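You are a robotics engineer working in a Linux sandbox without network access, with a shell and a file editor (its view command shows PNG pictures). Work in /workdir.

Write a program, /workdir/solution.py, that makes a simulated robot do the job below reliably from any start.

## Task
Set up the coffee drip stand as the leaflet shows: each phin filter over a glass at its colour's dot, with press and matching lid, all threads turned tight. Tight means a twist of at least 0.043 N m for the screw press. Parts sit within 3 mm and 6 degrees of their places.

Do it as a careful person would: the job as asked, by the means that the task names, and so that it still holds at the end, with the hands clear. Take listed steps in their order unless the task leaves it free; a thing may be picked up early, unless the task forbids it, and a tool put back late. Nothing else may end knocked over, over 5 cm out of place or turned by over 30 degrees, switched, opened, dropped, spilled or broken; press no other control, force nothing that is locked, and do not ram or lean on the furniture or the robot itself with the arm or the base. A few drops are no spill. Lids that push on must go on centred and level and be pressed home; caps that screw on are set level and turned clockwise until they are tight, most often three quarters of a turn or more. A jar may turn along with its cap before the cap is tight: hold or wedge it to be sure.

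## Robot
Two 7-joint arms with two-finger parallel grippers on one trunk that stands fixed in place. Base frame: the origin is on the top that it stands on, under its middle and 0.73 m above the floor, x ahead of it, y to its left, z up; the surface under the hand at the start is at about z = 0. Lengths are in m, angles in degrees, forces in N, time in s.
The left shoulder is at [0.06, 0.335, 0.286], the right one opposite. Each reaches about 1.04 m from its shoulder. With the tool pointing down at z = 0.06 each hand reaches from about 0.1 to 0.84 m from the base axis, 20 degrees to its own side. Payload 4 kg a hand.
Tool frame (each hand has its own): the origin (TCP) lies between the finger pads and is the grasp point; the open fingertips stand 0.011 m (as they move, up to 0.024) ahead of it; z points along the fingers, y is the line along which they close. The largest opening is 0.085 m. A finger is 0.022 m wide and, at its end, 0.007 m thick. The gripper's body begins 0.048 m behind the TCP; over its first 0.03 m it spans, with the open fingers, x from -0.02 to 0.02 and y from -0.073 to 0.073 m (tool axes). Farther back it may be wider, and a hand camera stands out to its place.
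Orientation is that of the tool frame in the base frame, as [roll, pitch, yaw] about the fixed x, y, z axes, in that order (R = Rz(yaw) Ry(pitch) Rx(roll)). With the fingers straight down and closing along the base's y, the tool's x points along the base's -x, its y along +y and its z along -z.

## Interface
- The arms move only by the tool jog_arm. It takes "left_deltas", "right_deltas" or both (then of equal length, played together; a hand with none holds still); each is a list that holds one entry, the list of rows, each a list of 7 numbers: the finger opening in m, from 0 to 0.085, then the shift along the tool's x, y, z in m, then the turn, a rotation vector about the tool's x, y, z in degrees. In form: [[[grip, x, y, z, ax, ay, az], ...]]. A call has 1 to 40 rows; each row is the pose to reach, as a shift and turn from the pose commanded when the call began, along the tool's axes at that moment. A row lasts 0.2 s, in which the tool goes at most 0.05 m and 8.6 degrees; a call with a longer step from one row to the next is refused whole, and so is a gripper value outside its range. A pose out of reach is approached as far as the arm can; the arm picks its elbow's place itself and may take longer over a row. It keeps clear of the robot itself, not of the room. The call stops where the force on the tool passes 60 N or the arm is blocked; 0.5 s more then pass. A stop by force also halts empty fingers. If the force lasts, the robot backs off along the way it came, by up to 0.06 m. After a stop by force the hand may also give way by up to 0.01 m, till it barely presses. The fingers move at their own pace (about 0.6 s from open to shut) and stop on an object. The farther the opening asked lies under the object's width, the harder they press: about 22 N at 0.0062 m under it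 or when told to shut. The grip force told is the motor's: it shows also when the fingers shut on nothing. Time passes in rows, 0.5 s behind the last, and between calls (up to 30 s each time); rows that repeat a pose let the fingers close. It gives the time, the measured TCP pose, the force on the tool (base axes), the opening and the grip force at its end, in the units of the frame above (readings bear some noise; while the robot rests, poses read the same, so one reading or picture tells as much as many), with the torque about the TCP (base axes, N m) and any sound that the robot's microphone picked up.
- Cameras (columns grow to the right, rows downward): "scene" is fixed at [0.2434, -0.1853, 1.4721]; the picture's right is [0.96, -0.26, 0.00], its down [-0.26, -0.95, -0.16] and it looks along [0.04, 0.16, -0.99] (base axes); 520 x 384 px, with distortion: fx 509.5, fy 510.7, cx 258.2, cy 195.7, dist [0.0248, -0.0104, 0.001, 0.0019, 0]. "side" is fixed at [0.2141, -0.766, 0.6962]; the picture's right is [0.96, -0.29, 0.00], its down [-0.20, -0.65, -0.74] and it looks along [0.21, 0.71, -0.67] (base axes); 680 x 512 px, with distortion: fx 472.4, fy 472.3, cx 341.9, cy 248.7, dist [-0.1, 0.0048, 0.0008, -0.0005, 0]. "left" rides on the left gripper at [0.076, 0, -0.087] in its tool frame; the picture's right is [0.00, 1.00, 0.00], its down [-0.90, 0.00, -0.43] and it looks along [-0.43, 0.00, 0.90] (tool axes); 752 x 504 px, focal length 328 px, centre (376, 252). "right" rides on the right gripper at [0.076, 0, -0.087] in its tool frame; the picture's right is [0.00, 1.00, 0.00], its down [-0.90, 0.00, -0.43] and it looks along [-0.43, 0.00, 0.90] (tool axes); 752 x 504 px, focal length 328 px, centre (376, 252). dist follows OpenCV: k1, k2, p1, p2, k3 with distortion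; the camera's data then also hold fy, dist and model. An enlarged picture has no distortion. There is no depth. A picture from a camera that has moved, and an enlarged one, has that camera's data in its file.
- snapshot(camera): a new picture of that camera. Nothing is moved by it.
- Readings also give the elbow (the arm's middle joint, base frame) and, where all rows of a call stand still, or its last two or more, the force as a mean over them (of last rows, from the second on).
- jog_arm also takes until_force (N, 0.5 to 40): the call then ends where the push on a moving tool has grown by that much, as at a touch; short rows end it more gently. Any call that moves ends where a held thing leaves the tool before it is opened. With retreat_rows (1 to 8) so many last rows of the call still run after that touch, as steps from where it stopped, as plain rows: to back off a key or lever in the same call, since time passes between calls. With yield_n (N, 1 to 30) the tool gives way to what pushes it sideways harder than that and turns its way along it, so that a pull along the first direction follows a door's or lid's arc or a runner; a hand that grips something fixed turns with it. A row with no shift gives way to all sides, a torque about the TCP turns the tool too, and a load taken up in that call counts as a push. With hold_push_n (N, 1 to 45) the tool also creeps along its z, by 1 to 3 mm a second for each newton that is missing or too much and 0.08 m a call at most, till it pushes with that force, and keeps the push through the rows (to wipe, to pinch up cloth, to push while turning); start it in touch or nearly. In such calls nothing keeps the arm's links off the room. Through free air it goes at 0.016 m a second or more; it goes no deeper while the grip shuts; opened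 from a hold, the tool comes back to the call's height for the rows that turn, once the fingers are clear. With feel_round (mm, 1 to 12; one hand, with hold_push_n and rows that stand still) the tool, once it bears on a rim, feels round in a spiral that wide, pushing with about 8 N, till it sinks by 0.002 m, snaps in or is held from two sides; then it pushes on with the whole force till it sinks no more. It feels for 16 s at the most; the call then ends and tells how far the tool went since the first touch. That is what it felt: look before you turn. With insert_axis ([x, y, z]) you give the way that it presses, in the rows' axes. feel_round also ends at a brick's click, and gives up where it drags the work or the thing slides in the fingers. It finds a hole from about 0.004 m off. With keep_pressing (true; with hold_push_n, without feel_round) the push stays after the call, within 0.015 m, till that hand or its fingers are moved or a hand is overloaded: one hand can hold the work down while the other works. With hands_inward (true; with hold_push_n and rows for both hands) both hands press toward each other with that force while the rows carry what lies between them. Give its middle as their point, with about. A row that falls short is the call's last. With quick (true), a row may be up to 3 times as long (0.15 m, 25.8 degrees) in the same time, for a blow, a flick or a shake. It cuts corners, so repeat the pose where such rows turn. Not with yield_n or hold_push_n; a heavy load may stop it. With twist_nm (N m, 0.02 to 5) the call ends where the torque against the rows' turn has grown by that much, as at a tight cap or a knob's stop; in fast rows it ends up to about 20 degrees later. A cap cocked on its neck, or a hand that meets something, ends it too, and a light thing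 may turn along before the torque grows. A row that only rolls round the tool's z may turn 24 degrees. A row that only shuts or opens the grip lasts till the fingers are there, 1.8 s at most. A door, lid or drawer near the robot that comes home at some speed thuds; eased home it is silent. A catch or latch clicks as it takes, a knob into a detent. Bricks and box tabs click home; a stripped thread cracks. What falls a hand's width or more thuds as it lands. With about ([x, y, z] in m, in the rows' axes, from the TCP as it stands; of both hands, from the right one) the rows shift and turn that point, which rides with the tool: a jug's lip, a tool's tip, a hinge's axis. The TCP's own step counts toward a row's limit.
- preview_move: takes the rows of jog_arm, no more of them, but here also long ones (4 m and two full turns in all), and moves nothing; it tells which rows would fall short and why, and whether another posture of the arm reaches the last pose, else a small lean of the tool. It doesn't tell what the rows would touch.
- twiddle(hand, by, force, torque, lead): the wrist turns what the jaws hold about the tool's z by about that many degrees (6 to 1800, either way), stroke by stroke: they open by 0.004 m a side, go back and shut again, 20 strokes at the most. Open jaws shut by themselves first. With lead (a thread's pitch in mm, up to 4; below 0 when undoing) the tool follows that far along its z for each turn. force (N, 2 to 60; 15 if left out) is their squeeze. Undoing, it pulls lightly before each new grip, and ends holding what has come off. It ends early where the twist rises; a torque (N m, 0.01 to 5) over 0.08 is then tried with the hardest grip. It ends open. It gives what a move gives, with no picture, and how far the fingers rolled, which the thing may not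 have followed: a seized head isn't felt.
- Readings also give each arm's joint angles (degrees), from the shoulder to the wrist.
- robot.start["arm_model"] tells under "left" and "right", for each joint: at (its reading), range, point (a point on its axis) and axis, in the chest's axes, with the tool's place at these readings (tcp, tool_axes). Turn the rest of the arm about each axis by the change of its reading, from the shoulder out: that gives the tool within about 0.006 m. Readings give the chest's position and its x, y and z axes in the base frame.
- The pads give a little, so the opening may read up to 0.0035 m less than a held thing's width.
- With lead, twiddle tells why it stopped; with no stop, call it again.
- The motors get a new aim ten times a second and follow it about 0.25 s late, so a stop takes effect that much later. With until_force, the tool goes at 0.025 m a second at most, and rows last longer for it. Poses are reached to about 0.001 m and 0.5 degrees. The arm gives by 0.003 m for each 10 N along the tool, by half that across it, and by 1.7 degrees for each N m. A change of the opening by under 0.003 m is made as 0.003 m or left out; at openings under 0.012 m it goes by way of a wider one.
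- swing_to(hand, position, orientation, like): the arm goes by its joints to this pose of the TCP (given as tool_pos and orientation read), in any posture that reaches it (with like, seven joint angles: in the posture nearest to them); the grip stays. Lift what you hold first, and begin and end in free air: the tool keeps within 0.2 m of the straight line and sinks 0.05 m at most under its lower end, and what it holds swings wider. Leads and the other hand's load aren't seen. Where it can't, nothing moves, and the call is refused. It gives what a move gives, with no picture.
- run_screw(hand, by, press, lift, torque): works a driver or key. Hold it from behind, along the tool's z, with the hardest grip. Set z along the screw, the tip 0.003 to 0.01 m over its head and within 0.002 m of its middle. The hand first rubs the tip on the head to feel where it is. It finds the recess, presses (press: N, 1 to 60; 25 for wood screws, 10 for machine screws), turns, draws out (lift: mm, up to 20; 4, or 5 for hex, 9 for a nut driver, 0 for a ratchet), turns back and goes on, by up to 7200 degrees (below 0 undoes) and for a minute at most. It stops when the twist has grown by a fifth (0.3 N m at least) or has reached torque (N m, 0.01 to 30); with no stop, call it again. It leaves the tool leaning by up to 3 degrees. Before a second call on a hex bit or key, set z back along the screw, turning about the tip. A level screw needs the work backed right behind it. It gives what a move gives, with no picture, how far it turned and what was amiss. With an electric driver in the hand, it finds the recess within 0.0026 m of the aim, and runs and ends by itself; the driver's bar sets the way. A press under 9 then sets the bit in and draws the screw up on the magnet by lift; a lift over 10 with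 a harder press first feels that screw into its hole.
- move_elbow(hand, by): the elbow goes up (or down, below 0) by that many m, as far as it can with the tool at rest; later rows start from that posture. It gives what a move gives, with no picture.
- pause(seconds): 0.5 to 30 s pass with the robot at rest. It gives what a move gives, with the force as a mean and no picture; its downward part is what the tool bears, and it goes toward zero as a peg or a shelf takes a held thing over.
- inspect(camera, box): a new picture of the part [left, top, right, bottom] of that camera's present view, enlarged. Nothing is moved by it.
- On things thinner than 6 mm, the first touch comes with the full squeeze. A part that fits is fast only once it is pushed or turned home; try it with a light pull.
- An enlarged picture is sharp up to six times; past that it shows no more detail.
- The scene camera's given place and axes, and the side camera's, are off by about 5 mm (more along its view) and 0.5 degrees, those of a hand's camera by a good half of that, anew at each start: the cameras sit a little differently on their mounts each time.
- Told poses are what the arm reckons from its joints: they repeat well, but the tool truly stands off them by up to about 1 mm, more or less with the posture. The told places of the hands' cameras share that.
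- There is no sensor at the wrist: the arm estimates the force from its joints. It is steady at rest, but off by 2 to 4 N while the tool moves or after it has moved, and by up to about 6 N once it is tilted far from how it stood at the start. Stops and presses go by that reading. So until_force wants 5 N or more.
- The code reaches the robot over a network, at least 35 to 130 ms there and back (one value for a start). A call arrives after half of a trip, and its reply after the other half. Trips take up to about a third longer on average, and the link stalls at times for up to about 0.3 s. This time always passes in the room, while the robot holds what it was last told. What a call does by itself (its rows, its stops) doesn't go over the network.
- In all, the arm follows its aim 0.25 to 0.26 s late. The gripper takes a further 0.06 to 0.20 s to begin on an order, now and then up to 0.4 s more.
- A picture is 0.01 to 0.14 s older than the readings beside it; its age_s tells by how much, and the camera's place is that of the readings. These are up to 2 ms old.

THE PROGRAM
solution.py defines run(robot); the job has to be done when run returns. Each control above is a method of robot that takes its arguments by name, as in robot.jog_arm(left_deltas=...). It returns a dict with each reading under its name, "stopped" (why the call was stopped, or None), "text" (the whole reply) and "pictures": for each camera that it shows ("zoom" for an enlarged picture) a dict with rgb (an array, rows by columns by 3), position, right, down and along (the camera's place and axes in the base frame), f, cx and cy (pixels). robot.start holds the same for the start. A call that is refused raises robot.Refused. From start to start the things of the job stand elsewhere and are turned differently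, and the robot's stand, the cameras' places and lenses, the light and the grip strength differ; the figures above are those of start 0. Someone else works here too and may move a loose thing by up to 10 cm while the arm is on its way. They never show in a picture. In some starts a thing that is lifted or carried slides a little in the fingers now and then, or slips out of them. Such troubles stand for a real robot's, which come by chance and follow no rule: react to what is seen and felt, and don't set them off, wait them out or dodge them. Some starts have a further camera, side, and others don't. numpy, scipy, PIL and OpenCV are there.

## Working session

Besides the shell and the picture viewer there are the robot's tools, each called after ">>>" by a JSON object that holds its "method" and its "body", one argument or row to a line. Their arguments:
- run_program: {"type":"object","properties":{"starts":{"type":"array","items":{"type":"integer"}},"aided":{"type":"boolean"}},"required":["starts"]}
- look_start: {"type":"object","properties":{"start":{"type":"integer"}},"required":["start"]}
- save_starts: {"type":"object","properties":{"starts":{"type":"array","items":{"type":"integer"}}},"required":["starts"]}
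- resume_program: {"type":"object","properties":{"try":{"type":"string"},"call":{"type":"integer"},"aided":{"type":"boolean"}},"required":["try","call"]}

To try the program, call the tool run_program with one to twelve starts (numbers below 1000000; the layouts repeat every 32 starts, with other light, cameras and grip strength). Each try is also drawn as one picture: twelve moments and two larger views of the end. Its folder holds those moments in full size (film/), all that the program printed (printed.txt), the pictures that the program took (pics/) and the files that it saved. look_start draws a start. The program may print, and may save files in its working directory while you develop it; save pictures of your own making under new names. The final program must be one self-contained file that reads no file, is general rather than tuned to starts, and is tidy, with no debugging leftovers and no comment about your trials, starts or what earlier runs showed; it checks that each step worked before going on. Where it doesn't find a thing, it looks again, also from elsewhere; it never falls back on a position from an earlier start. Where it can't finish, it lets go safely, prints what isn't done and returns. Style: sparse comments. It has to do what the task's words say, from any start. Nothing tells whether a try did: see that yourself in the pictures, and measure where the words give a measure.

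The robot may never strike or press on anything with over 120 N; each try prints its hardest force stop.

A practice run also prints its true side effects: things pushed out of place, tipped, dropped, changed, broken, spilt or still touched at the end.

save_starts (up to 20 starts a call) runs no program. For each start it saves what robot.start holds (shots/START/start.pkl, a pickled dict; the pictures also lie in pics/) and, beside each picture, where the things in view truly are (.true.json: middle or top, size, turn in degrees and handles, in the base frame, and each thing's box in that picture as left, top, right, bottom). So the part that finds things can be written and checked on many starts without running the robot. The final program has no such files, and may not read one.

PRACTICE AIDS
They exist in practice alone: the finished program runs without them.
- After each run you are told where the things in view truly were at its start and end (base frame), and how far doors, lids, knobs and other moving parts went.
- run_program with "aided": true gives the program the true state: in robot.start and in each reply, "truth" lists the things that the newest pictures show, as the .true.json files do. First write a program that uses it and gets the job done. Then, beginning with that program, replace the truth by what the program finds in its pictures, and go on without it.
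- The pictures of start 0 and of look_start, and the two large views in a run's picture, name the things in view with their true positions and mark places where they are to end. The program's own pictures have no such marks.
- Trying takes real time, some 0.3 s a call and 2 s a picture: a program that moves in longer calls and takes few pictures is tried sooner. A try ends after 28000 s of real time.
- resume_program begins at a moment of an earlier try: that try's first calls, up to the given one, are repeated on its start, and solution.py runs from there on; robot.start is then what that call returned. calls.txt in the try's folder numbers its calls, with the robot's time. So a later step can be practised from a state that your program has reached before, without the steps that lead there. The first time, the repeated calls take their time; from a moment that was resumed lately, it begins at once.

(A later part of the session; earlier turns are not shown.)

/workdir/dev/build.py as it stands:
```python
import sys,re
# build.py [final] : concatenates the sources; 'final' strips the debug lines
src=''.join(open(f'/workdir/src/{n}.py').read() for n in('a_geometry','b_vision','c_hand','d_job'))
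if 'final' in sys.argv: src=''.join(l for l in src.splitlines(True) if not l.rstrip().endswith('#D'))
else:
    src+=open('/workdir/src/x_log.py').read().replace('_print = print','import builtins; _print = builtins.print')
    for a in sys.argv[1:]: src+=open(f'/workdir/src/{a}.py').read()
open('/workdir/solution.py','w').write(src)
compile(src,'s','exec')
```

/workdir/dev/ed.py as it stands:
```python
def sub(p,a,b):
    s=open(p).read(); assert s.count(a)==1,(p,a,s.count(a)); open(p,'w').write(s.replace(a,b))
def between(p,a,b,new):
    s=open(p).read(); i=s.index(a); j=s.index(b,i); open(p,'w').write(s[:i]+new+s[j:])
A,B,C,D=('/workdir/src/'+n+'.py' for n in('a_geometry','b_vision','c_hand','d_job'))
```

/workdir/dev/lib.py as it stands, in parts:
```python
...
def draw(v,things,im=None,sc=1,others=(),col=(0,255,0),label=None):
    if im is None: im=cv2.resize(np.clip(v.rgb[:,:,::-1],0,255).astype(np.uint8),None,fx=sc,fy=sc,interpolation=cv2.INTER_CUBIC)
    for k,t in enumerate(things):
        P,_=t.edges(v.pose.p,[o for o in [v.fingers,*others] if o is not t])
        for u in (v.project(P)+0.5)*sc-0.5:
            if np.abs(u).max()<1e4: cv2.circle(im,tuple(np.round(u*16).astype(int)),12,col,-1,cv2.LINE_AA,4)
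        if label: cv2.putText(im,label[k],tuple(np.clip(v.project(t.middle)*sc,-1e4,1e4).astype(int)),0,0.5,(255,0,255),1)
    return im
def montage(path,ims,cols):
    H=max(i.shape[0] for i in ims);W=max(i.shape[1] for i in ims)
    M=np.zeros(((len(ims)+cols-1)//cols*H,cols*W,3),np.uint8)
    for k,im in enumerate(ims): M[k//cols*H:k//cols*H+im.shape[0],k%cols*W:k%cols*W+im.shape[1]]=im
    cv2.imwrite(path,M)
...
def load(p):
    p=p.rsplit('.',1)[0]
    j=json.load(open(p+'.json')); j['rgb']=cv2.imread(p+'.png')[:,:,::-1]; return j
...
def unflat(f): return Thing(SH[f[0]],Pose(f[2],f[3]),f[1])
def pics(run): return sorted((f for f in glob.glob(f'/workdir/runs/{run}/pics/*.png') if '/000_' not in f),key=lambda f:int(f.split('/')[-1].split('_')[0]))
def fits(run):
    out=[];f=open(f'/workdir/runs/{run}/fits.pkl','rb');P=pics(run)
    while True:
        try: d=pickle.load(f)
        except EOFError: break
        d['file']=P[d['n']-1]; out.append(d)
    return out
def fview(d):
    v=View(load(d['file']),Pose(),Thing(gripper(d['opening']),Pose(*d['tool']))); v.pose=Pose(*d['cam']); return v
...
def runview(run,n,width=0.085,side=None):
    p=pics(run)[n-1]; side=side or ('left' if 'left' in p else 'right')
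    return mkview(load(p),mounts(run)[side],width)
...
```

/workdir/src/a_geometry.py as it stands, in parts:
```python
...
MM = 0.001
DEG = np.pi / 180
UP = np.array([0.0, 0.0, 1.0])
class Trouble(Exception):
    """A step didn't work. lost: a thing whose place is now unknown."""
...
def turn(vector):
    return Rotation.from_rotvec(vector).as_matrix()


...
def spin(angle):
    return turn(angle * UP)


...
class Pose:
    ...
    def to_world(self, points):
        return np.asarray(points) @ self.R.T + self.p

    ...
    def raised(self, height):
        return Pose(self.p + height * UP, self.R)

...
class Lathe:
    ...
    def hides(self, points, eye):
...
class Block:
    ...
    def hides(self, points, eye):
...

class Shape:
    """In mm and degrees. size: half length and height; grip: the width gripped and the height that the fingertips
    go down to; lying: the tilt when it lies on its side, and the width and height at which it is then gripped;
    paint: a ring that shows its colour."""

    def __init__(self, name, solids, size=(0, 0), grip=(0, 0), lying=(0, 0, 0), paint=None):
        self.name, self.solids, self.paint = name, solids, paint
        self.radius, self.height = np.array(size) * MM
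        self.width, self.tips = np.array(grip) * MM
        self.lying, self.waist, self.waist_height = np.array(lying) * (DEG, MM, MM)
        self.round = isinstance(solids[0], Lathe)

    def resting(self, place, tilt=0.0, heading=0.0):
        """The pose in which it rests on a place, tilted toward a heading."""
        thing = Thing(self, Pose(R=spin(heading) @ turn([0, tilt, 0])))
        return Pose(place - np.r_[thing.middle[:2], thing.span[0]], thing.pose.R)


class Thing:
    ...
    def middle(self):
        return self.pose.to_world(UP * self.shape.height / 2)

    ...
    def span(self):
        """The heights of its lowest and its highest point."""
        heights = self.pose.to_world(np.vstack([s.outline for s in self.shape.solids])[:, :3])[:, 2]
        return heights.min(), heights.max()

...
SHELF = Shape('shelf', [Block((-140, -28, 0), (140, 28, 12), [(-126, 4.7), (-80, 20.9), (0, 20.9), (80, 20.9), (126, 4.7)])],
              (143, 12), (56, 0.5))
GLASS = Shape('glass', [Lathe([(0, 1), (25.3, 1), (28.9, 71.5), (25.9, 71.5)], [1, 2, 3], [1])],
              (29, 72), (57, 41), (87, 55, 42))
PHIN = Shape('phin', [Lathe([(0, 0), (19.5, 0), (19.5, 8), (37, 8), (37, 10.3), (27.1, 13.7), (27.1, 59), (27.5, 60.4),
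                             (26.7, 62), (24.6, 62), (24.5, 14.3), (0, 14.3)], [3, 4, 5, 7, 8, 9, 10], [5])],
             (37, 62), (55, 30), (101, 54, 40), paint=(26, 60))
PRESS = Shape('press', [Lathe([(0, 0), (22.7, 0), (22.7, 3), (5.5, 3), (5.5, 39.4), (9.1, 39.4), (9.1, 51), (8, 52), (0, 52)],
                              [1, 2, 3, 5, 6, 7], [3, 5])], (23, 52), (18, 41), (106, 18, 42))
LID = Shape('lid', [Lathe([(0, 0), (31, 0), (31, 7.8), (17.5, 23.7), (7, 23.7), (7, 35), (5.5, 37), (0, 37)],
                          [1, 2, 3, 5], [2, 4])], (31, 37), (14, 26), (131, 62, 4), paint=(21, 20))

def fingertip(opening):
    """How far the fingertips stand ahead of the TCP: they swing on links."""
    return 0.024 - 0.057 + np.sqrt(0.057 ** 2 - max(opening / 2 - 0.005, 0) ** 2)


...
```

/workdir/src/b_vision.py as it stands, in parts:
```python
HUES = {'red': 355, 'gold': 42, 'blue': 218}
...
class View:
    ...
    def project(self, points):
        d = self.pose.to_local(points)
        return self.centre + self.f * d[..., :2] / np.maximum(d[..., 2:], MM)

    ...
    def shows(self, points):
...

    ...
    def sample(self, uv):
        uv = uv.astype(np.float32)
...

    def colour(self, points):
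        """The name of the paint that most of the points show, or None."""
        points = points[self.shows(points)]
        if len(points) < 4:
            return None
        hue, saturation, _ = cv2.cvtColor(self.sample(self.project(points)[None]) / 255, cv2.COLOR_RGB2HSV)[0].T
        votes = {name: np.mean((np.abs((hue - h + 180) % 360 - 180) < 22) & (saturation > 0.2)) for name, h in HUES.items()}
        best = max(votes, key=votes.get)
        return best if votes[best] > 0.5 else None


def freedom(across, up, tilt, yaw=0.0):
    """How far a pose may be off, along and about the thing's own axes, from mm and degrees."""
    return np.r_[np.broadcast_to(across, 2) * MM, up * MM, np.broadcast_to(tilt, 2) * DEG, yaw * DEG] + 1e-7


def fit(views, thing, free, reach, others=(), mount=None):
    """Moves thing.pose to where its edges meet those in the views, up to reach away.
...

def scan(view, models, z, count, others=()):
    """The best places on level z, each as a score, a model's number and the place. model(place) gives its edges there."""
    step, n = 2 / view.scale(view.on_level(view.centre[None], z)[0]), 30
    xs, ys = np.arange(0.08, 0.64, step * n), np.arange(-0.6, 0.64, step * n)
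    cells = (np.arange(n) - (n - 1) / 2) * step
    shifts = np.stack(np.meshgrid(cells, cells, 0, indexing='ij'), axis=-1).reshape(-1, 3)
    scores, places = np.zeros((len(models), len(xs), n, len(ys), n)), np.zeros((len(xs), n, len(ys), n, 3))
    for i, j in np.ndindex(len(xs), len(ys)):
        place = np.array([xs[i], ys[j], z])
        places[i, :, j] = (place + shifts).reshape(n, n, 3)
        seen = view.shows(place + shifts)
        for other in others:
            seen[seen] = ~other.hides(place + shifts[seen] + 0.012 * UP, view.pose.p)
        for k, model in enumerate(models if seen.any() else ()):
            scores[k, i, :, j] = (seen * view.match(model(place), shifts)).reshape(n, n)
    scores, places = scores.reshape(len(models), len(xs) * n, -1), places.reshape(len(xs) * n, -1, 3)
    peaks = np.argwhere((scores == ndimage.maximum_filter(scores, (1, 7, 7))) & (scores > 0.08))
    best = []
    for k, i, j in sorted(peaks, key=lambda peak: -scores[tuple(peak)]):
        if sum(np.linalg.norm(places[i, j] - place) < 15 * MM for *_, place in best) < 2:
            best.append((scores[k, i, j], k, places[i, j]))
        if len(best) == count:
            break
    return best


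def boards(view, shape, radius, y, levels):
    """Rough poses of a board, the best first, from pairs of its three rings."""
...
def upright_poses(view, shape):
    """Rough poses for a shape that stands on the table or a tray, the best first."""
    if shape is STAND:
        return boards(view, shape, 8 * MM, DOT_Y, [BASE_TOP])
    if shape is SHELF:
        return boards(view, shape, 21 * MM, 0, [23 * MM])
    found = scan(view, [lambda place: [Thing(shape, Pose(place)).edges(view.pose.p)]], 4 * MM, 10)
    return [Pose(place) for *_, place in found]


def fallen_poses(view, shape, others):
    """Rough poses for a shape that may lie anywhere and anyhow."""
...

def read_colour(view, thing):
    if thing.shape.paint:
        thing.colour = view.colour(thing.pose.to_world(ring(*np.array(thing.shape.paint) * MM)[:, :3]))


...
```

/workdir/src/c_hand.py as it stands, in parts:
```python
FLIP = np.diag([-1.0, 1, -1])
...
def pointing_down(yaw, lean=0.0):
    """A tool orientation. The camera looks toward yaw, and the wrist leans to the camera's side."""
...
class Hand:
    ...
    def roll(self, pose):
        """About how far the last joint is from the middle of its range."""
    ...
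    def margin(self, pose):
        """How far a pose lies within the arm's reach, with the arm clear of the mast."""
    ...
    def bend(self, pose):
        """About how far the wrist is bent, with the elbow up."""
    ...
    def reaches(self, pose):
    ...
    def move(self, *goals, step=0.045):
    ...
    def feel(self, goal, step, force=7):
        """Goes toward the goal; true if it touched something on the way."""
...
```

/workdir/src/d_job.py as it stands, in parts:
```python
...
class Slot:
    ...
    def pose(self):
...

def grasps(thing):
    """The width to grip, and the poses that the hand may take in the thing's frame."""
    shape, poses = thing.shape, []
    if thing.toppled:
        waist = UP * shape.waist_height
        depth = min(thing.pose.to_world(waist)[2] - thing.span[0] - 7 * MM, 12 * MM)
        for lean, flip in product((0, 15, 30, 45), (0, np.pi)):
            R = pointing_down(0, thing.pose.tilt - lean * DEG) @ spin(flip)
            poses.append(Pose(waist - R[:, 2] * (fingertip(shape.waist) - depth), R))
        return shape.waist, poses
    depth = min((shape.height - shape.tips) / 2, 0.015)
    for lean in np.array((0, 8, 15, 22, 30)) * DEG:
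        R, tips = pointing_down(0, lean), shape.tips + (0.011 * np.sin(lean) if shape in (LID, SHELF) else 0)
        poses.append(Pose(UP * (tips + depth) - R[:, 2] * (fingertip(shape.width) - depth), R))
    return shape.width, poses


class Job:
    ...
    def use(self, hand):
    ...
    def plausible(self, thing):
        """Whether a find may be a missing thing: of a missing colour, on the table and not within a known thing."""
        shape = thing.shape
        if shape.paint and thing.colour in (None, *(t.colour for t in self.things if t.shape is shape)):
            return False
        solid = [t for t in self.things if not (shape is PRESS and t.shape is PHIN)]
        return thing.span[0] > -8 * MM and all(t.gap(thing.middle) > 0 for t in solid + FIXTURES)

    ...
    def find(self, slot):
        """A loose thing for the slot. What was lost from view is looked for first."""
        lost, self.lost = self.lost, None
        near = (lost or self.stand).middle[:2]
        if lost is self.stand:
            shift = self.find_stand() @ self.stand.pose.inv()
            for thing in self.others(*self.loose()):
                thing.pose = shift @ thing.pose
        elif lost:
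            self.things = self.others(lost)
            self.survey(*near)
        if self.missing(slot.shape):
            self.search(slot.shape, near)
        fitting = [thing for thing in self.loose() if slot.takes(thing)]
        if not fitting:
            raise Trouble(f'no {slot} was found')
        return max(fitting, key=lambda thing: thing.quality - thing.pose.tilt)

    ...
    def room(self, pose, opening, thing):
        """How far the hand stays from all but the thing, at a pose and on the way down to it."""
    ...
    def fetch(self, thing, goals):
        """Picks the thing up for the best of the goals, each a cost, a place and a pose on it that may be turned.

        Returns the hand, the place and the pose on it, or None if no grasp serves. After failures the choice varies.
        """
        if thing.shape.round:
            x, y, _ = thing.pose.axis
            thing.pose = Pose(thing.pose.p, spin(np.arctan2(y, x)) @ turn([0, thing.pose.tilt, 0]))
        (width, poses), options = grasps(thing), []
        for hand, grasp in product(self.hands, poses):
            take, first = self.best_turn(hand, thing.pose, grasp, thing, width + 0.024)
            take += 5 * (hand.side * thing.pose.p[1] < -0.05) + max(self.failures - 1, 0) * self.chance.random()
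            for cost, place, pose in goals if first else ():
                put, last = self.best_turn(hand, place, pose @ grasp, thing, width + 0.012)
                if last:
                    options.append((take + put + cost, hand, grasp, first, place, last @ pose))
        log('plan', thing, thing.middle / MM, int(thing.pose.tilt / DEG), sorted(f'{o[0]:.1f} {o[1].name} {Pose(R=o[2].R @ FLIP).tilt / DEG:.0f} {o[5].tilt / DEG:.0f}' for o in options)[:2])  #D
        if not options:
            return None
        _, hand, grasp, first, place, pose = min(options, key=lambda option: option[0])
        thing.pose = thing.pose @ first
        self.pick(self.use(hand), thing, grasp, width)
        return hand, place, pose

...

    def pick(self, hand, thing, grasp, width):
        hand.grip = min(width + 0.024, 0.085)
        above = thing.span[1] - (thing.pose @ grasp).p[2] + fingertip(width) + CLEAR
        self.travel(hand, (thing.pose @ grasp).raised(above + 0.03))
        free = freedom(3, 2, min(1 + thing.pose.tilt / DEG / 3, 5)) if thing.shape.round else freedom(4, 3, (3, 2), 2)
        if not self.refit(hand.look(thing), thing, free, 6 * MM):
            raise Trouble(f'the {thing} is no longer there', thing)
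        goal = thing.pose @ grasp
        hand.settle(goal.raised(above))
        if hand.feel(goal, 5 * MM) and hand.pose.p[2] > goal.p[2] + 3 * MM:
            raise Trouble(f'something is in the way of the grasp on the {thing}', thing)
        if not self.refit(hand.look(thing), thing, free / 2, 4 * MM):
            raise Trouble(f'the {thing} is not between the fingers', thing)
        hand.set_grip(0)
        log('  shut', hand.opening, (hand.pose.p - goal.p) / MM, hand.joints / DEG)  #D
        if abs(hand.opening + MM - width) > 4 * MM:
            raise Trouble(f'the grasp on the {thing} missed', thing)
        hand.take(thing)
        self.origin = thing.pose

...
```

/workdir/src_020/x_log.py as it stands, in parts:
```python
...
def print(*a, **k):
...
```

View /workdir/v/a.png

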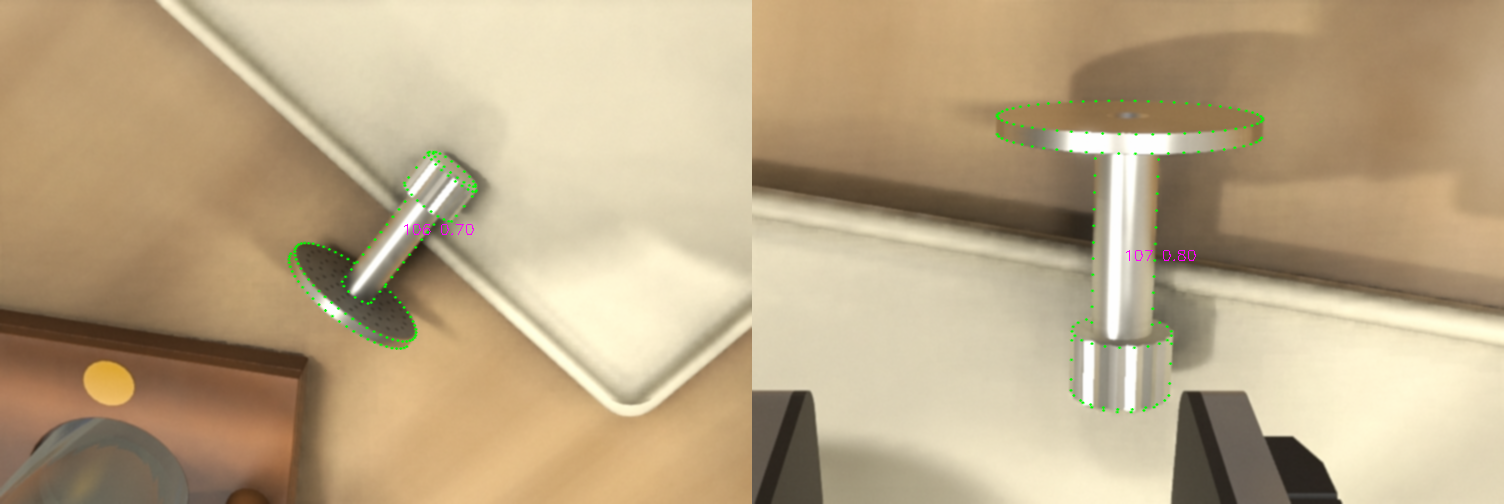

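```bash
cd /workdir/dev; L=../runs/021_start44/log.txt; grep -n "DROP\|confirmed\|plan press\|!!" $L | cut -c1-160; echo; L=../runs/021_start47/log.txt; grep -n "DROP\|confirmed\|plan press\|!!" $L | cut -c1-160; grep -B1 "found" $L | paste - - | awk '{print}' | grep -E "\[ *2[789][0-9]\.[0-9]* +-[123][0-9]\." | cut -c1-160 | head -20; echo;  L=../runs/021_start38/log.txt; grep -n "DROP\|confirmed\|found\|!!" $L | cut -c1-160 | head -30
```

```text
3:39 !! Trouble: the pictures of the stand do not agree.
113:320 plan press [ 355.43 -285.01   31.77] 0 ['0.8 right 0 0', '11.0 left 30 0']
117:335 DROP press 4 15
118:338 !! Trouble: the press slipped out of the fingers.
121:343 plan press [ 456.12 -289.75   28.76] 0 ['0.8 right 0 0', '10.1 left 22 0']
134:371 plan press [ 357.16 -283.72   29.73] 0 ['0.8 right 0 0', '1.9 right 8 0']
138:380 DROP press 13 15
139:385 !! Trouble: the press slipped out of the fingers.
197:543 confirmed press 0.76 [317.02  70.8   24.12] 128
198:543 plan press [ 254.34 -282.75   27.53] 0 ['10.9 left 30 0', '2.0 right 8 0']
211:575 plan press [317.02  70.8   24.12] 128 []
212:575 !! Trouble: no grasp reaches the press.
233:628 confirmed press 0.74 [317.37  71.48  21.62] 127
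234:628 plan press [317.37  71.48  21.62] 127 []
235:628 !! Trouble: no grasp reaches the press.
525:1320 !! Trouble: no press at the blue dot was found.
637:1618 confirmed press 0.79 [317.18  71.43  22.68] 127
638:1618 plan press [317.18  71.43  22.68] 127 []
639:1618 !! Trouble: no grasp reaches the press.
935:2306 !! Trouble: no press at the blue dot was found.
1042:2612 confirmed press 0.76 [317.    71.25  23.55] 127
1043:2612 plan press [317.    71.25  23.55] 127 []
1044:2612 !! Trouble: no grasp reaches the press.
1045:2620 !! Not done: press at the blue dot, lid at the gold dot, lid at the red dot, lid at the blue dot.

63:184 DROP shelf 4 16
64:187 !! Trouble: the shelf slipped out of the fingers.
91:267 confirmed red phin 0.81 [410.93 353.81  35.88] 0
137:348 plan press [ 189.98 -250.72   29.42] 0 ['10.6 left 30 0', '4.3 right 22 0']
150:383 plan press [ 390.69 -247.23   30.49] 0 ['0.7 right 0 0', '1.9 right 8 0']
154:394 DROP press 10 14
155:399 !! Trouble: the press slipped out of the fingers.
274:704 confirmed press 0.53 [ 293.24 -240.98   27.99] 19
275:704 plan press [ 290.37 -248.66   30.49] 0 ['11.3 left 22 0', '12.5 left 30 0']
288:732 plan press [ 293.24 -240.98   27.99] 19 ['1.8 right 0 0', '3.0 right 8 0']
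290:735 !! Trouble: the press is no longer there.
605:1349 !! Trouble: no press at the blue dot was found.
921:2027 !! Trouble: no press at the blue dot was found.
1247:2725 !! Trouble: no press at the blue dot was found.
1565:3451 !! Trouble: no press at the blue dot was found.
1881:4216 !! Trouble: no press at the blue dot was found.
1882:4223 !! Not done: press at the blue dot, lid at the gold dot, lid at the red dot, lid at the blue dot.
418 found press 0.55 [290.23 -23.77  72.14] 4	418   refit 80 press 0.22 [0. 0. 0.] [0. 0. 0.]
418 found press 0.22 [282.8  -31.59  32.31] 5	--
506   refit 102 press 0.37 [0. 0. 0.] [0. 0. 0.]	506 found press 0.37 [287.52 -21.13  46.35] 24
536   refit 105 press 0.30 [0. 0. 0.] [0. 0. 0.]	536 found press 0.30 [281.76 -39.88  32.13] 23
587 found press 0.30 [275.51 -25.89  38.15] 25	587   refit 118 press 0.87 [0. 0. 0.] [0. 0. 0.]
794   refit 180 press 0.37 [0. 0. 0.] [0. 0. 0.]	794 found press 0.37 [286.2  -14.64  42.41] 15
952 found press 0.38 [286.93 -19.82  20.46] 106	952   refit 229 press 0.45 [0. 0. 0.] [0. 0. 0.]
1011 found press 0.25 [289.2  -28.18  41.14] 24	1011   refit 252 press 0.37 [0. 0. 0.] [0. 0. 0.]
1036 found press 0.33 [296.09 -22.71  40.96] 23	1036   refit 260 press 0.29 [0. 0. 0.] [0. 0. 0.]
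1036 found press 0.58 [289.01 -22.09  70.11] 3	--
1190 found press 0.31 [284.87 -15.33  20.23] 106	1190   refit 297 press 0.22 [0. 0. 0.] [0. 0. 0.]
1190 found press 0.33 [285.66 -15.06  21.15] 110	1190   refit 300 press 0.28 [0. 0. 0.] [0. 0. 0.]
1293   refit 324 press 0.35 [0. 0. 0.] [0. 0. 0.]	1293 found press 0.35 [287.3 -30.3  24.5] 106
1319   refit 332 press 0.47 [0. 0. 0.] [0. 0. 0.]	1319 found press 0.47 [287.92 -31.59  20.19] 111
1352   refit 344 press 0.30 [0. 0. 0.] [0. 0. 0.]	1352 found press 0.30 [291.24 -29.4   42.05] 24
1352   refit 348 press 0.43 [0. 0. 0.] [0. 0. 0.]	1352 found press 0.43 [289.17 -22.68  67.3 ] 6
1411 found press 0.24 [289.48 -28.36  40.42] 24	1411   refit 357 press 0.36 [0. 0. 0.] [0. 0. 0.]
1436 found press 0.34 [295.86 -22.82  42.03] 23	1436   refit 365 press 0.53 [0. 0. 0.] [0. 0. 0.]
1436 found press 0.53 [289.3  -21.8   69.93] 4	--
1561   refit 392 press 0.34 [0. 0. 0.] [0. 0. 0.]	1561 found press 0.34 [288.88 -22.56  40.53] 32

76:230 DROP gold phin 10 11
77:235 !! Trouble: the gold phin slipped out of the fingers.
81:248 found gold phin 0.30 [378.38 233.03  31.78] 104
83:248 found gold phin 0.32 [378.47 232.68  37.97] 105
85:248 found gold phin 0.25 [163.49  39.1   39.88] 100
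87:248 found gold phin 0.27 [184.7   41.76  39.5 ] 105
89:282 found gold phin 0.28 [607.75 220.57  31.36] 105
91:282 found gold phin 0.30 [603.63 211.93  37.58] 97
93:282 found gold phin 0.30 [ 38.56 452.09  34.36] 90
95:282 found gold phin 0.29 [461.85 407.03  36.68] 42
97:312 found gold phin 0.33 [375.89 233.2   32.92] 100
99:312 found gold phin 0.39 [164.15  39.71  35.28] 97
101:312 found gold phin 0.29 [ 76.85 409.52  36.68] 95
103:312 found gold phin 0.33 [377.91 233.83  39.59] 107
105:312 found gold phin 0.31 [206.19  46.27  33.07] 105
107:312 found gold phin 0.35 [ 43.28 418.31  36.18] 90
109:312 found gold phin 0.32 [ 67.54 410.49  32.99] 90
111:312 found gold phin 0.30 [475.48 406.19  41.21] 20
113:407 found gold phin 0.31 [384.37 233.53  33.53] 98
115:407 found gold phin 0.31 [380.06 234.02  42.18] 109
117:444 found gold phin 0.32 [ 185.99 -174.7    31.7 ] 104
119:477 found gold phin 0.45 [ 240.29 -354.28   32.32] 110
121:477 found gold phin 0.31 [ 247.15 -341.53   45.24] 103
124:520 found gold phin 0.37 [380.32 230.4   39.59] 103
126:520 found gold phin 0.27 [380.35 230.9   39.38] 100
128:520 found gold phin 0.31 [472.66 429.58  41.52] 4
130:554 found gold phin 0.39 [554.74 -64.07  34.5 ] 103
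132:554 found gold phin 0.30 [367.95 220.38  31.72] 109
134:554 found gold phin 0.37 [379.98 221.72  30.13] 100
136:554 found gold phin 0.33 [553.46 -66.22  35.69] 104
```

```bash
cd /workdir/dev; cat > /tmp/q.py <<'EOF'
from lib import *
ims=[]
F=fits('021_start38'); d=[d for d in F if np.linalg.norm(d['best'][2][:2]-[.379,.233])<0.05 and d['reach']==0]
for e in (d[0],d[3]):
    v=fview(e); ims.append(draw(v,[unflat(e['best'])],label=[f"{e['n']} {e['q']:.2f}"]))
F=fits('021_start47'); d=[d for d in F if np.linalg.norm(d['best'][2][:2]-[.29,-.023])<0.02 and d['reach']==0]
e=d[0];v=fview(e); ims.append(draw(v,[unflat(e['best'])],label=[f"{e['n']} {e['q']:.2f}"]))
F=fits('021_start44'); d=[d for d in F if np.linalg.norm(d['best'][2][:2]-[.317,.072])<0.04 and d['reach']==0 and d['q']>0.7]
e=d[0];v=fview(e); ims.append(draw(v,[unflat(e['best'])],label=[f"{e['n']} {e['q']:.2f}"]))
montage('/workdir/v/a.png',ims,2)
EOF
cp /tmp/q.py q.py; python3 q.py; sed -n 80,92p ../runs/021_start47/log.txt | cut -c1-250
```

```text
237   refit 44 red phin 0.60 [0. 0. 0.] [0. 0. 0.]
237 found red phin 0.60 [411.77 356.67  35.81] 106
237   refit 45 red phin 0.42 [0. 0. 0.] [0. 0. 0.]
237 found red phin 0.42 [413.65 354.59  35.5 ] 95
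237   refit 46 red phin 0.40 [0. 0. 0.] [0. 0. 0.]
237 found red phin 0.40 [412.04 355.47  33.38] 12
237   refit 47 red phin 0.80 [0. 0. 0.] [0. 0. 0.]
237 found red phin 0.80 [411.35 357.4   32.41] 1
237   refit 48 red phin 0.79 [0. 0. 0.] [0. 0. 0.]
237 found red phin 0.79 [411.32 357.19  32.65] 1
267   refit 49 red phin 0.81 [0. 0. 0.] [0. 0. 0.]
267 confirmed red phin 0.81 [410.93 353.81  35.88] 0
267 plan gold phin [304.82 353.22  36.43] 0 ['0.1 left 0 0', '0.9 left 8 0']
```

View /workdir/v/a.png

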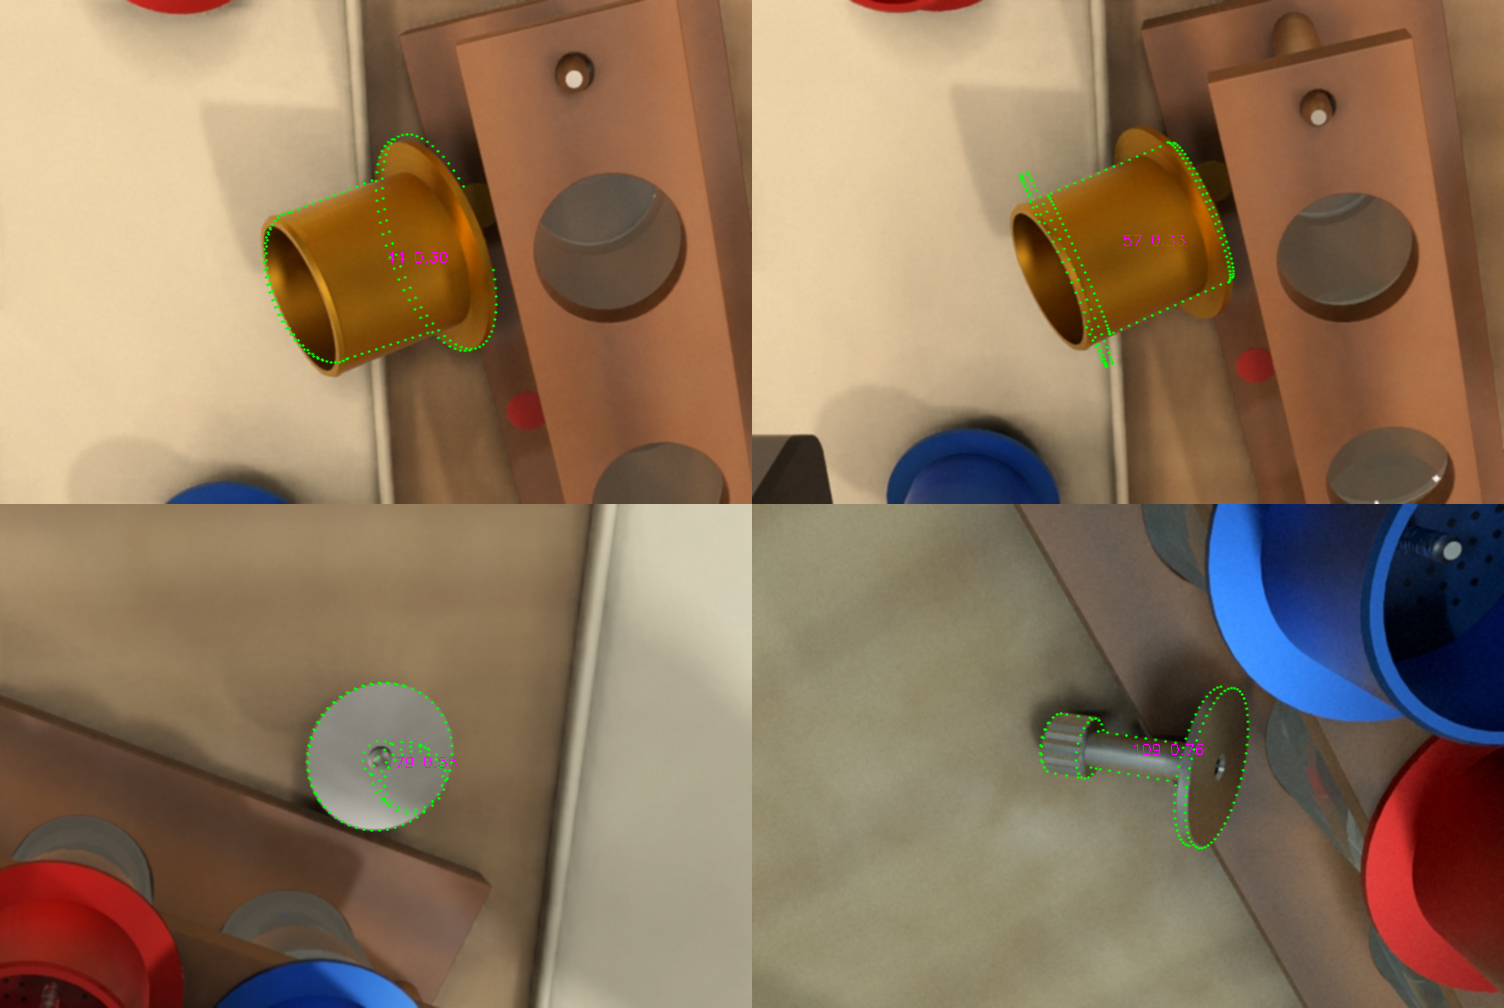

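```bash
cd /workdir; for f in runs/01[5-9]_*/log.txt runs/02*/log.txt; do awk -v f=$f '/DROP/{d=NR} /slipped/{ if (NR-d>2) {print f, $0; print "    " p1; print "    " p2} } {p1=p2; p2=substr($0,1,170)}' $f; done; ls runs | grep -c "01[5-9]_\|02._"; sed -n 52,75p runs/021_start36/log.txt | cut -c1-200
```

```text
runs/018_start40/log.txt 402 !! Trouble with the lid at the gold dot: the gold lid slipped out of the fingers.
    401   refit 70 gold phin 0.91 [1.78 0.38 0.  ] [-0.  0.  0.]
    402 STOP stopped in row 3 (left hand): the held thing left the tool; the commanded pose is now the measured one 0.0 [0.29 0.17 0.27] None
runs/018_start40/log.txt 403 !! While recovering: the gold lid slipped out of the fingers.
    402 STOP stopped in row 3 (left hand): the held thing left the tool; the commanded pose is now the measured one 0.0 [0.29 0.17 0.27] None
    402 !! Trouble with the lid at the gold dot: the gold lid slipped out of the fingers.
runs/019_start44/log.txt 264 !! Trouble with the phin at the red dot: the red phin slipped out of the fingers.
    260   refit 46 red phin 0.81 [ 0.2  -0.03 -0.02] [-0.1 -0.2  0. ]
    261   shut 0.0539 [-0.2  -0.15 -0.08] [ -8.4  38.6 -22.9 109.9  24.   36.2 -14.5]
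runs/021_start36/log.txt 212 !! Trouble: the shelf slipped out of the fingers.
    209   refit 39 shelf 0.89 [-0.65 -0.08  0.49] [-0.18 -0.07  0.05]
    211   shut 0.0559 [-0.55 -0.42  0.03] [ 22.3  33.3  31.2 137.2 -36.2  26.3  46.7]
46
175   refit 32 stand 0.83 [-0.79 -0.14 -0.  ] [ 0. -0. -0.]
175   refit 32 glass 0.96 [-0.08  0.53 -0.3 ] [0.54 0.06 0.  ]
175   sits [-0.13  0.33 -0.3 ] 0.5448904957705125
177   refit 33 stand 0.71 [ 0.32  0.25 -0.  ] [ 0. -0. -0.]
177   refit 33 glass 0.86 [ 0.1  -0.19 -0.64] [ 0.32 -0.    0.  ]
177   sits [-0.6  -0.5  -0.64] 0.31713318631729576
177 ===== shelf
177 plan shelf [ 296.33 -337.95   19.9 ] 1 ['1.1 right 8 0', '1.8 right 15 0']
181   refit 34 shelf 0.88 [-0.51 -1.64 -0.51] [-1.72 -0.39 -0.06]
186   refit 35 shelf 0.92 [-0.14 -0.04  0.01] [-0.17  0.06  0.07]
188   shut 0.0559 [-0.53 -0.22 -0.45] [ 16.2  31.8  23.9 138.1 -29.8  23.1  36.7]
188 DROP shelf 4 23
191 !! Trouble: the shelf slipped out of the fingers.
193 ===== shelf
198 survey 0.3018691675527034 -0.28968351625964894 ['blue phin 0.87 [214 332   4] 1', 'gold phin 0.83 [321 334   4] 1', 'red phin 0.73 [429 337   4] 1', 'gold lid 0.98 [425 467   4] 1', 'blue lid 0.93
198 plan shelf [ 301.52 -335.17   19.75] 2 ['1.2 right 8 0', '1.9 right 15 0']
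204   refit 38 shelf 0.88 [-0.55 -1.36 -0.53] [-2.07 -0.16 -0.04]
209   refit 39 shelf 0.89 [-0.65 -0.08  0.49] [-0.18 -0.07  0.05]
211   shut 0.0559 [-0.55 -0.42  0.03] [ 22.3  33.3  31.2 137.2 -36.2  26.3  46.7]
212 !! Trouble: the shelf slipped out of the fingers.
215 ===== shelf
219 survey 0.3001728127117038 -0.3361684798847785 ['blue phin 0.87 [214 332   4] 1', 'gold phin 0.83 [321 334   4] 1', 'red phin 0.73 [429 337   4] 1', 'gold lid 0.98 [425 467   4] 1', 'blue lid 0.93 
219 plan shelf [ 301.87 -333.88   18.73] 2 ['2.8 right 8 0', '3.2 right 22 0']
226   refit 42 shelf 0.89 [-0.53 -0.44  0.87] [ 2.63  0.49 -0.06]
```

```bash
cd /workdir/dev; cat > q.py <<'EOF'
from lib import *
exec(open('/workdir/src/c_hand.py').read()+open('/workdir/src/d_job.py').read())
log=print
class Rob: start=pickle.load(open('/workdir/shots/0/start.pkl','rb'))
job=Job(Rob)
F=fits('021_start44'); d=[d for d in F if np.linalg.norm(d['best'][2][:2]-[.317,.072])<0.04 and d['reach']==0 and d['q']>0.7][-1]
t=unflat(d['best']); job.things=[unflat(o) for o in d['others']]+[t]
x,y,_=t.pose.axis; t.pose=Pose(t.pose.p, spin(np.arctan2(y, x)) @ turn([0, t.pose.tilt, 0]))
print(t.pose.axis,t.span)
w,G=grasps(t)
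for h in job.hands:
    for g in G:
        p=t.pose@g
        print(h.name,'%.0f'%(Pose(R=p.R@FLIP).tilt/DEG),p.p,h.reaches(p),'margin %.3f roll %.0f bend %.0f room %.3f'%(h.margin(p),h.roll(p)/DEG,h.bend(p)/DEG,job.room(p,w+0.024,t)))
F=fits('021_start38'); d=[d for d in F if np.linalg.norm(d['best'][2][:2]-[.379,.233])<0.05 and d['reach']==0]
for e in d[:5]:
    v=fview(e); out=[]
    for tilt in (50,60,70,80,90):
        t=Thing(PHIN,PHIN.resting(np.array([.379,.233,0.008]),tilt*DEG,95*DEG)); q=fit([v],t,freedom(4,4,7),8*MM); out.append((round(q,2),int(t.pose.tilt/DEG)))
    print(e['n'],out)
EOF
python3 q.py
```

```text
[-0.35 -0.71 -0.61] (np.float64(0.0010994363524880063), np.float64(0.057397876133025126))
left 0 [0.31 0.06 0.03] True margin 0.119 roll 112 bend 24 room 0.000
left 0 [0.31 0.06 0.03] True margin 0.119 roll -68 bend 24 room 0.000
left 15 [0.31 0.06 0.03] False margin 0.089 roll 123 bend 37 room 0.000
left 15 [0.31 0.06 0.03] True margin 0.089 roll -57 bend 37 room 0.000
left 30 [0.31 0.05 0.03] False margin 0.048 roll 131 bend 53 room 0.000
left 30 [0.31 0.05 0.03] True margin 0.048 roll -49 bend 53 room 0.000
left 45 [0.31 0.05 0.03] False margin 0.017 roll 137 bend 69 room 0.001
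left 45 [0.31 0.05 0.03] True margin 0.017 roll -43 bend 69 room -1.000
right 0 [0.31 0.06 0.03] True margin 0.095 roll 6 bend 36 room 0.000
right 0 [0.31 0.06 0.03] False margin 0.095 roll -174 bend 36 room 0.000
right 15 [0.31 0.06 0.03] True margin 0.101 roll 7 bend 9 room 0.000
right 15 [0.31 0.06 0.03] False margin 0.101 roll -173 bend 9 room 0.000
right 30 [0.31 0.05 0.03] True margin 0.045 roll 9 bend 24 room 0.000
right 30 [0.31 0.05 0.03] False margin 0.045 roll -171 bend 24 room 0.000
right 45 [0.31 0.05 0.03] False margin -0.019 roll 12 bend 62 room 0.001
right 45 [0.31 0.05 0.03] False margin -0.019 roll -168 bend 62 room -1.000
44 [(np.float32(0.73), 57), (np.float32(0.74), 57), (np.float32(0.21), 69), (np.float32(0.19), 74), (np.float32(0.2), 89)]
45 [(np.float32(0.75), 57), (np.float32(0.74), 57), (np.float32(0.19), 69), (np.float32(0.21), 77), (np.float32(0.21), 89)]
54 [(np.float32(0.71), 57), (np.float32(0.7), 57), (np.float32(0.43), 60), (np.float32(0.18), 79), (np.float32(0.17), 92)]
57 [(np.float32(0.72), 57), (np.float32(0.71), 57), (np.float32(0.19), 65), (np.float32(0.23), 79), (np.float32(0.19), 87)]
65 [(np.float32(0.74), 57), (np.float32(0.73), 57), (np.float32(0.28), 66), (np.float32(0.28), 80), (np.float32(0.23), 85)]
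```

```bash
cd /workdir; python3 - <<'EOF'
import sys; sys.path.insert(0,'dev')
from ed import *
between(B,"    def colour(self, points):","def freedom(",'''    def tinted(self, points, paint, least=0.2):
        hue, saturation, _ = cv2.cvtColor(self.sample(self.project(points)[None]) / 255, cv2.COLOR_RGB2HSV)[0].T
        return (np.abs((hue - HUES[paint] + 180) % 360 - 180) < 22) & (saturation > least)

    def colour(self, points):
        """The name of the paint that most of the points show, or None."""
        points = points[self.shows(points)]
        shown = [paint for paint in HUES if len(points) > 3 and self.tinted(points, paint).mean() > 0.5]
        return shown[0] if shown else None


''')
sub(B,"def scan(view, models, z, count, others=()):","def scan(view, models, z, count, wanted=None):")
sub(B,'''        for other in others:
            seen[seen] = ~other.hides(place + shifts[seen] + 0.012 * UP, view.pose.p)
''','''        if wanted and seen.any():
            seen &= wanted(place + shifts)
''')
between(B,"    if shape is SHELF:\n        return boards(view, shape, 21 * MM, 0, np.arange","def read_colour",'''    def wanted(places):
        points = places + 15 * MM * UP
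        hidden = [other.hides(points, view.pose.p) for other in others if other.shape is not GLASS]
        paints = set(HUES) - {other.colour for other in others if other.shape is shape}
        tinted = [view.tinted(points, paint, 0.5 if paint == 'gold' else 0.2) for paint in paints]
        return ~np.any(hidden, axis=0) & (np.any(tinted, axis=0) if shape.paint else True)

    if shape is SHELF:
        return boards(view, shape, 21 * MM, 0, np.arange(12, 135, 13) * MM)[:20]
    poses = []
    for tilt in (0, shape.lying, np.pi, *np.array((20, 40, 60, 80, 160) if shape.paint else (25,)) * DEG):
        headings = np.linspace(0, 2 * np.pi, int(30 * np.sin(tilt)) + 1, endpoint=False)
        ways, count = [shape.resting(np.zeros(3), tilt, heading) for heading in headings], 8 if tilt == shape.lying else 3
        found = [peak for z in ((4,) if len(ways) > 1 else (4, 20, 105, 130, 160))
                 for peak in scan(view, [partial(thirds, way) for way in ways], z * MM, count, wanted)]
        poses += [Pose(place) @ ways[k] for _, k, place in sorted(found, key=lambda peak: -peak[0])[:count]]
    return poses


''')
between(A,"class Shape:","    def resting(",'''class Shape:
    """In mm and degrees. size: half length and height; grip: the width gripped and the height that the fingertips
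    go down to; lying: the tilt when it lies on its side; waists: the width and height at which it is gripped then,
    and when upside down; paint: a ring that shows its colour."""

    def __init__(self, name, solids, size=(0, 0), grip=(0, 0), lying=0, waists=(), paint=None):
        self.name, self.solids, self.paint = name, solids, paint
        self.radius, self.height = np.array(size) * MM
        self.width, self.tips = np.array(grip) * MM
        self.lying, self.waists = lying * DEG, np.array(waists) * MM
        self.round = isinstance(solids[0], Lathe)

''')
sub(A,"(57, 41), (87, 55, 42))","(57, 41), 87, [(55, 42), (52, 12)])")
sub(A,"(55, 30), (101, 54, 40), paint=(26, 60))","(55, 30), 101, [(54, 40), (39, 9)], paint=(26, 60))")
sub(A,"(18, 41), (106, 18, 42))","(18, 41), 106, [(18, 49), (45, 1)])")
sub(A,"(14, 26), (131, 62, 4), paint=(21, 20))","(14, 26), 131, [(62, 4), (62, 4)], paint=(21, 20))")
between(D,"def grasps(thing):","    depth = min((shape.height",'''def grasps(thing):
    """The width to grip, by how much the hand may stop short, and the poses that it may take in the thing's frame."""
    shape, poses = thing.shape, []
    if thing.toppled:
        width, height = shape.waists[int(thing.pose.tilt > 150 * DEG)]
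        depth = np.clip(thing.pose.to_world(UP * height)[2] - thing.span[0] - 4 * MM, 5 * MM, 10 * MM)
        for lean, flip in product((0, 15, 30, 45), (0, np.pi)):
            R = pointing_down(0, thing.pose.tilt - lean * DEG) @ spin(flip)
            poses.append(Pose(UP * height - R[:, 2] * (fingertip(width) - depth), R))
        return width, depth - 2 * MM, poses
''')
sub(D,"    return shape.width, poses","    return shape.width, 3 * MM, poses")
sub(D,"(width, poses), options = grasps(thing), []","(width, slack, poses), options = grasps(thing), []")
sub(D,"self.pick(self.use(hand), thing, grasp, width)","self.pick(self.use(hand), thing, grasp, width, slack)")
sub(D,"def pick(self, hand, thing, grasp, width):","def pick(self, hand, thing, grasp, width, slack):")
sub(D,'''        if hand.feel(goal, 5 * MM) and hand.pose.p[2] > goal.p[2] + 3 * MM:
            raise Trouble(f'something is in the way of the grasp on the {thing}', thing)
''','''        if hand.feel(goal, 5 * MM):
            if hand.pose.p[2] > goal.p[2] + slack:
                raise Trouble(f'something is in the way of the grasp on the {thing}', thing)
            hand.move(hand.pose.raised(1.5 * MM))
''')
sub(D,'''        solid = [t for t in self.things if not (shape is PRESS and t.shape is PHIN)]
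''','''        if any(t.shape is shape and np.linalg.norm(t.middle - thing.middle) < shape.radius for t in self.things):
            return False
        solid = [t for t in self.things if not (shape is PRESS and t.shape is PHIN)]
''')
EOF
cd dev; cat > t26.py <<'EOF'
from lib import *
C=[('021_start38',PHIN,(.379,.233)),('021_start47',PRESS,(.29,-.023)),('021_start44',PRESS,(.317,.072))]
for run,shape,P in C[int(sys.argv[1])::2]:
    F=fits(run); d=[d for d in F if np.linalg.norm(d['best'][2][:2]-P)<0.03 and d['reach']==0][0]; O=[unflat(o) for o in d['others']]
    PP=pics(run); ns=[k+1 for k in range(d['n']-8,d['n']+45) if k<len(PP) and 'zoom' not in PP[k]][-5:]
    for n in ns:
        v=runview(run,n); t0=time.time(); out=[]
        if not v.shows(np.array([[*P,0.02]]))[0]: continue
        for p in fallen_poses(v,shape,O):
            t=Thing(shape,p); q=fit([v],t,freedom(4,4,7),4*MM,O)
            out.append(f"{'*%d:'%(t.pose.tilt/DEG) if np.linalg.norm(t.middle[:2]-P)<0.012 else ''}{q:.2f}")
        print(run,n,'%.0fs'%(time.time()-t0),' '.join(out),flush=True)
EOF
(python3 t26.py 0 > /tmp/o0 2>&1 & python3 t26.py 1 > /tmp/o1 2>&1; wait); cat /tmp/o0 /tmp/o1
```

```text
021_start38 73 122s 0.45 0.29 0.32 *105:0.56 *100:0.51 0.42 0.49 0.45 0.41 0.44 0.44 0.39 0.38 0.29 0.35 0.35 0.31 *55:0.74 0.46 0.38 *56:0.79 *56:0.80 0.52 0.38 0.41 *57:0.80 *154:0.45 0.44 *158:0.37
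021_start38 77 105s 0.49 0.29 0.27 0.55 0.47 *100:0.57 0.54 *95:0.43 0.38 0.44 0.58 0.46 0.42 *168:0.52 0.49 *21:0.43 *22:0.37 *55:0.82 0.40 0.43 *56:0.78 *56:0.79 0.49 0.56 *57:0.79 0.41 *160:0.58 *159:0.71 0.42
021_start38 86 41s 0.14 0.51 0.20 0.55 0.54 0.23 *88:0.36 0.39 0.42 0.36 0.21 0.36 0.36 0.32 0.17 0.24 0.23 0.24 0.24 0.24 0.33 0.26 0.39 0.50 0.49 0.22 0.28 0.40 0.69
021_start38 89 64s *2:0.38 0.41 *6:0.32 *100:0.46 *103:0.48 0.53 0.38 0.41 0.35 0.31 0.43 *174:0.53 *170:0.50 0.40 0.39 *15:0.37 *22:0.35 *55:0.79 0.34 0.34 *55:0.79 *55:0.79 0.55 *78:0.37 *79:0.34 0.58 *154:0.50 *160:0.51 0.38
021_start44 127 43s 0.65 0.55 0.74 0.47 0.42 0.41 0.44 0.46 0.41 0.43 0.41 0.88 0.76 0.61 0.59 0.65 0.55
021_start44 128 34s 0.44 0.42 0.35 0.54 0.52 0.52 0.43 0.49 0.65 0.42 0.55 0.49 0.38 0.46 0.62 0.60 0.59
021_start44 129 37s 0.65 0.52 0.77 0.40 0.51 0.41 0.37 0.36 0.42 0.39 0.32 0.87 0.71 0.62 0.59 0.58 0.59
021_start44 140 31s 0.44 0.42 0.38 0.50 0.53 0.43 0.48 0.49 0.54 0.63 0.62 0.52 0.37 0.48 0.62 0.63 0.61
021_start44 151 32s 0.46 0.32 0.28 0.35 0.34 0.38 0.49 *101:0.41 0.61 0.26 0.47 0.64 0.67 0.44 0.30 0.45 0.49
021_start47 99 38s 0.54 0.43 *2:0.56 0.36 0.46 0.40 0.50 0.45 0.56 0.39 0.52 1.00 0.99 *176:1.00 0.36 0.45 0.34
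021_start47 104 35s 0.58 0.30 0.36 0.42 0.30 0.41 *98:0.30 0.32 0.40 0.42 *107:0.24 0.91 0.76 *175:0.78 0.57 0.46 0.42
021_start47 112 50s 0.76 0.50 0.49 0.46 0.64 0.55 0.38 0.37 0.37 0.48 0.35 0.50 0.41 0.46 0.50 0.47 0.34
021_start47 121 40s 0.57 0.24 0.59 0.47 0.43 0.19 0.61 0.48 0.68 0.45 0.57 0.55 0.40 *175:0.97 *28:0.45 *25:0.45 0.35
```

```bash
cd /workdir; python3 - <<'EOF'
import sys; sys.path.insert(0,'dev')
from ed import *
sub(D,'''        if not fitting:
            raise Trouble''','''        if not fitting:
            self.failures += 2
            raise Trouble''')
EOF
cat >> src/z_drop.py <<'EOF'
_find = Job.find
def find(self, slot):
    try: return _find(self, slot)
    except Trouble as t:
        if 'was found' in str(t): self.failures = 9
        raise
Job.find = find
EOF
python3 dev/build.py
```

```text
(no output)
```

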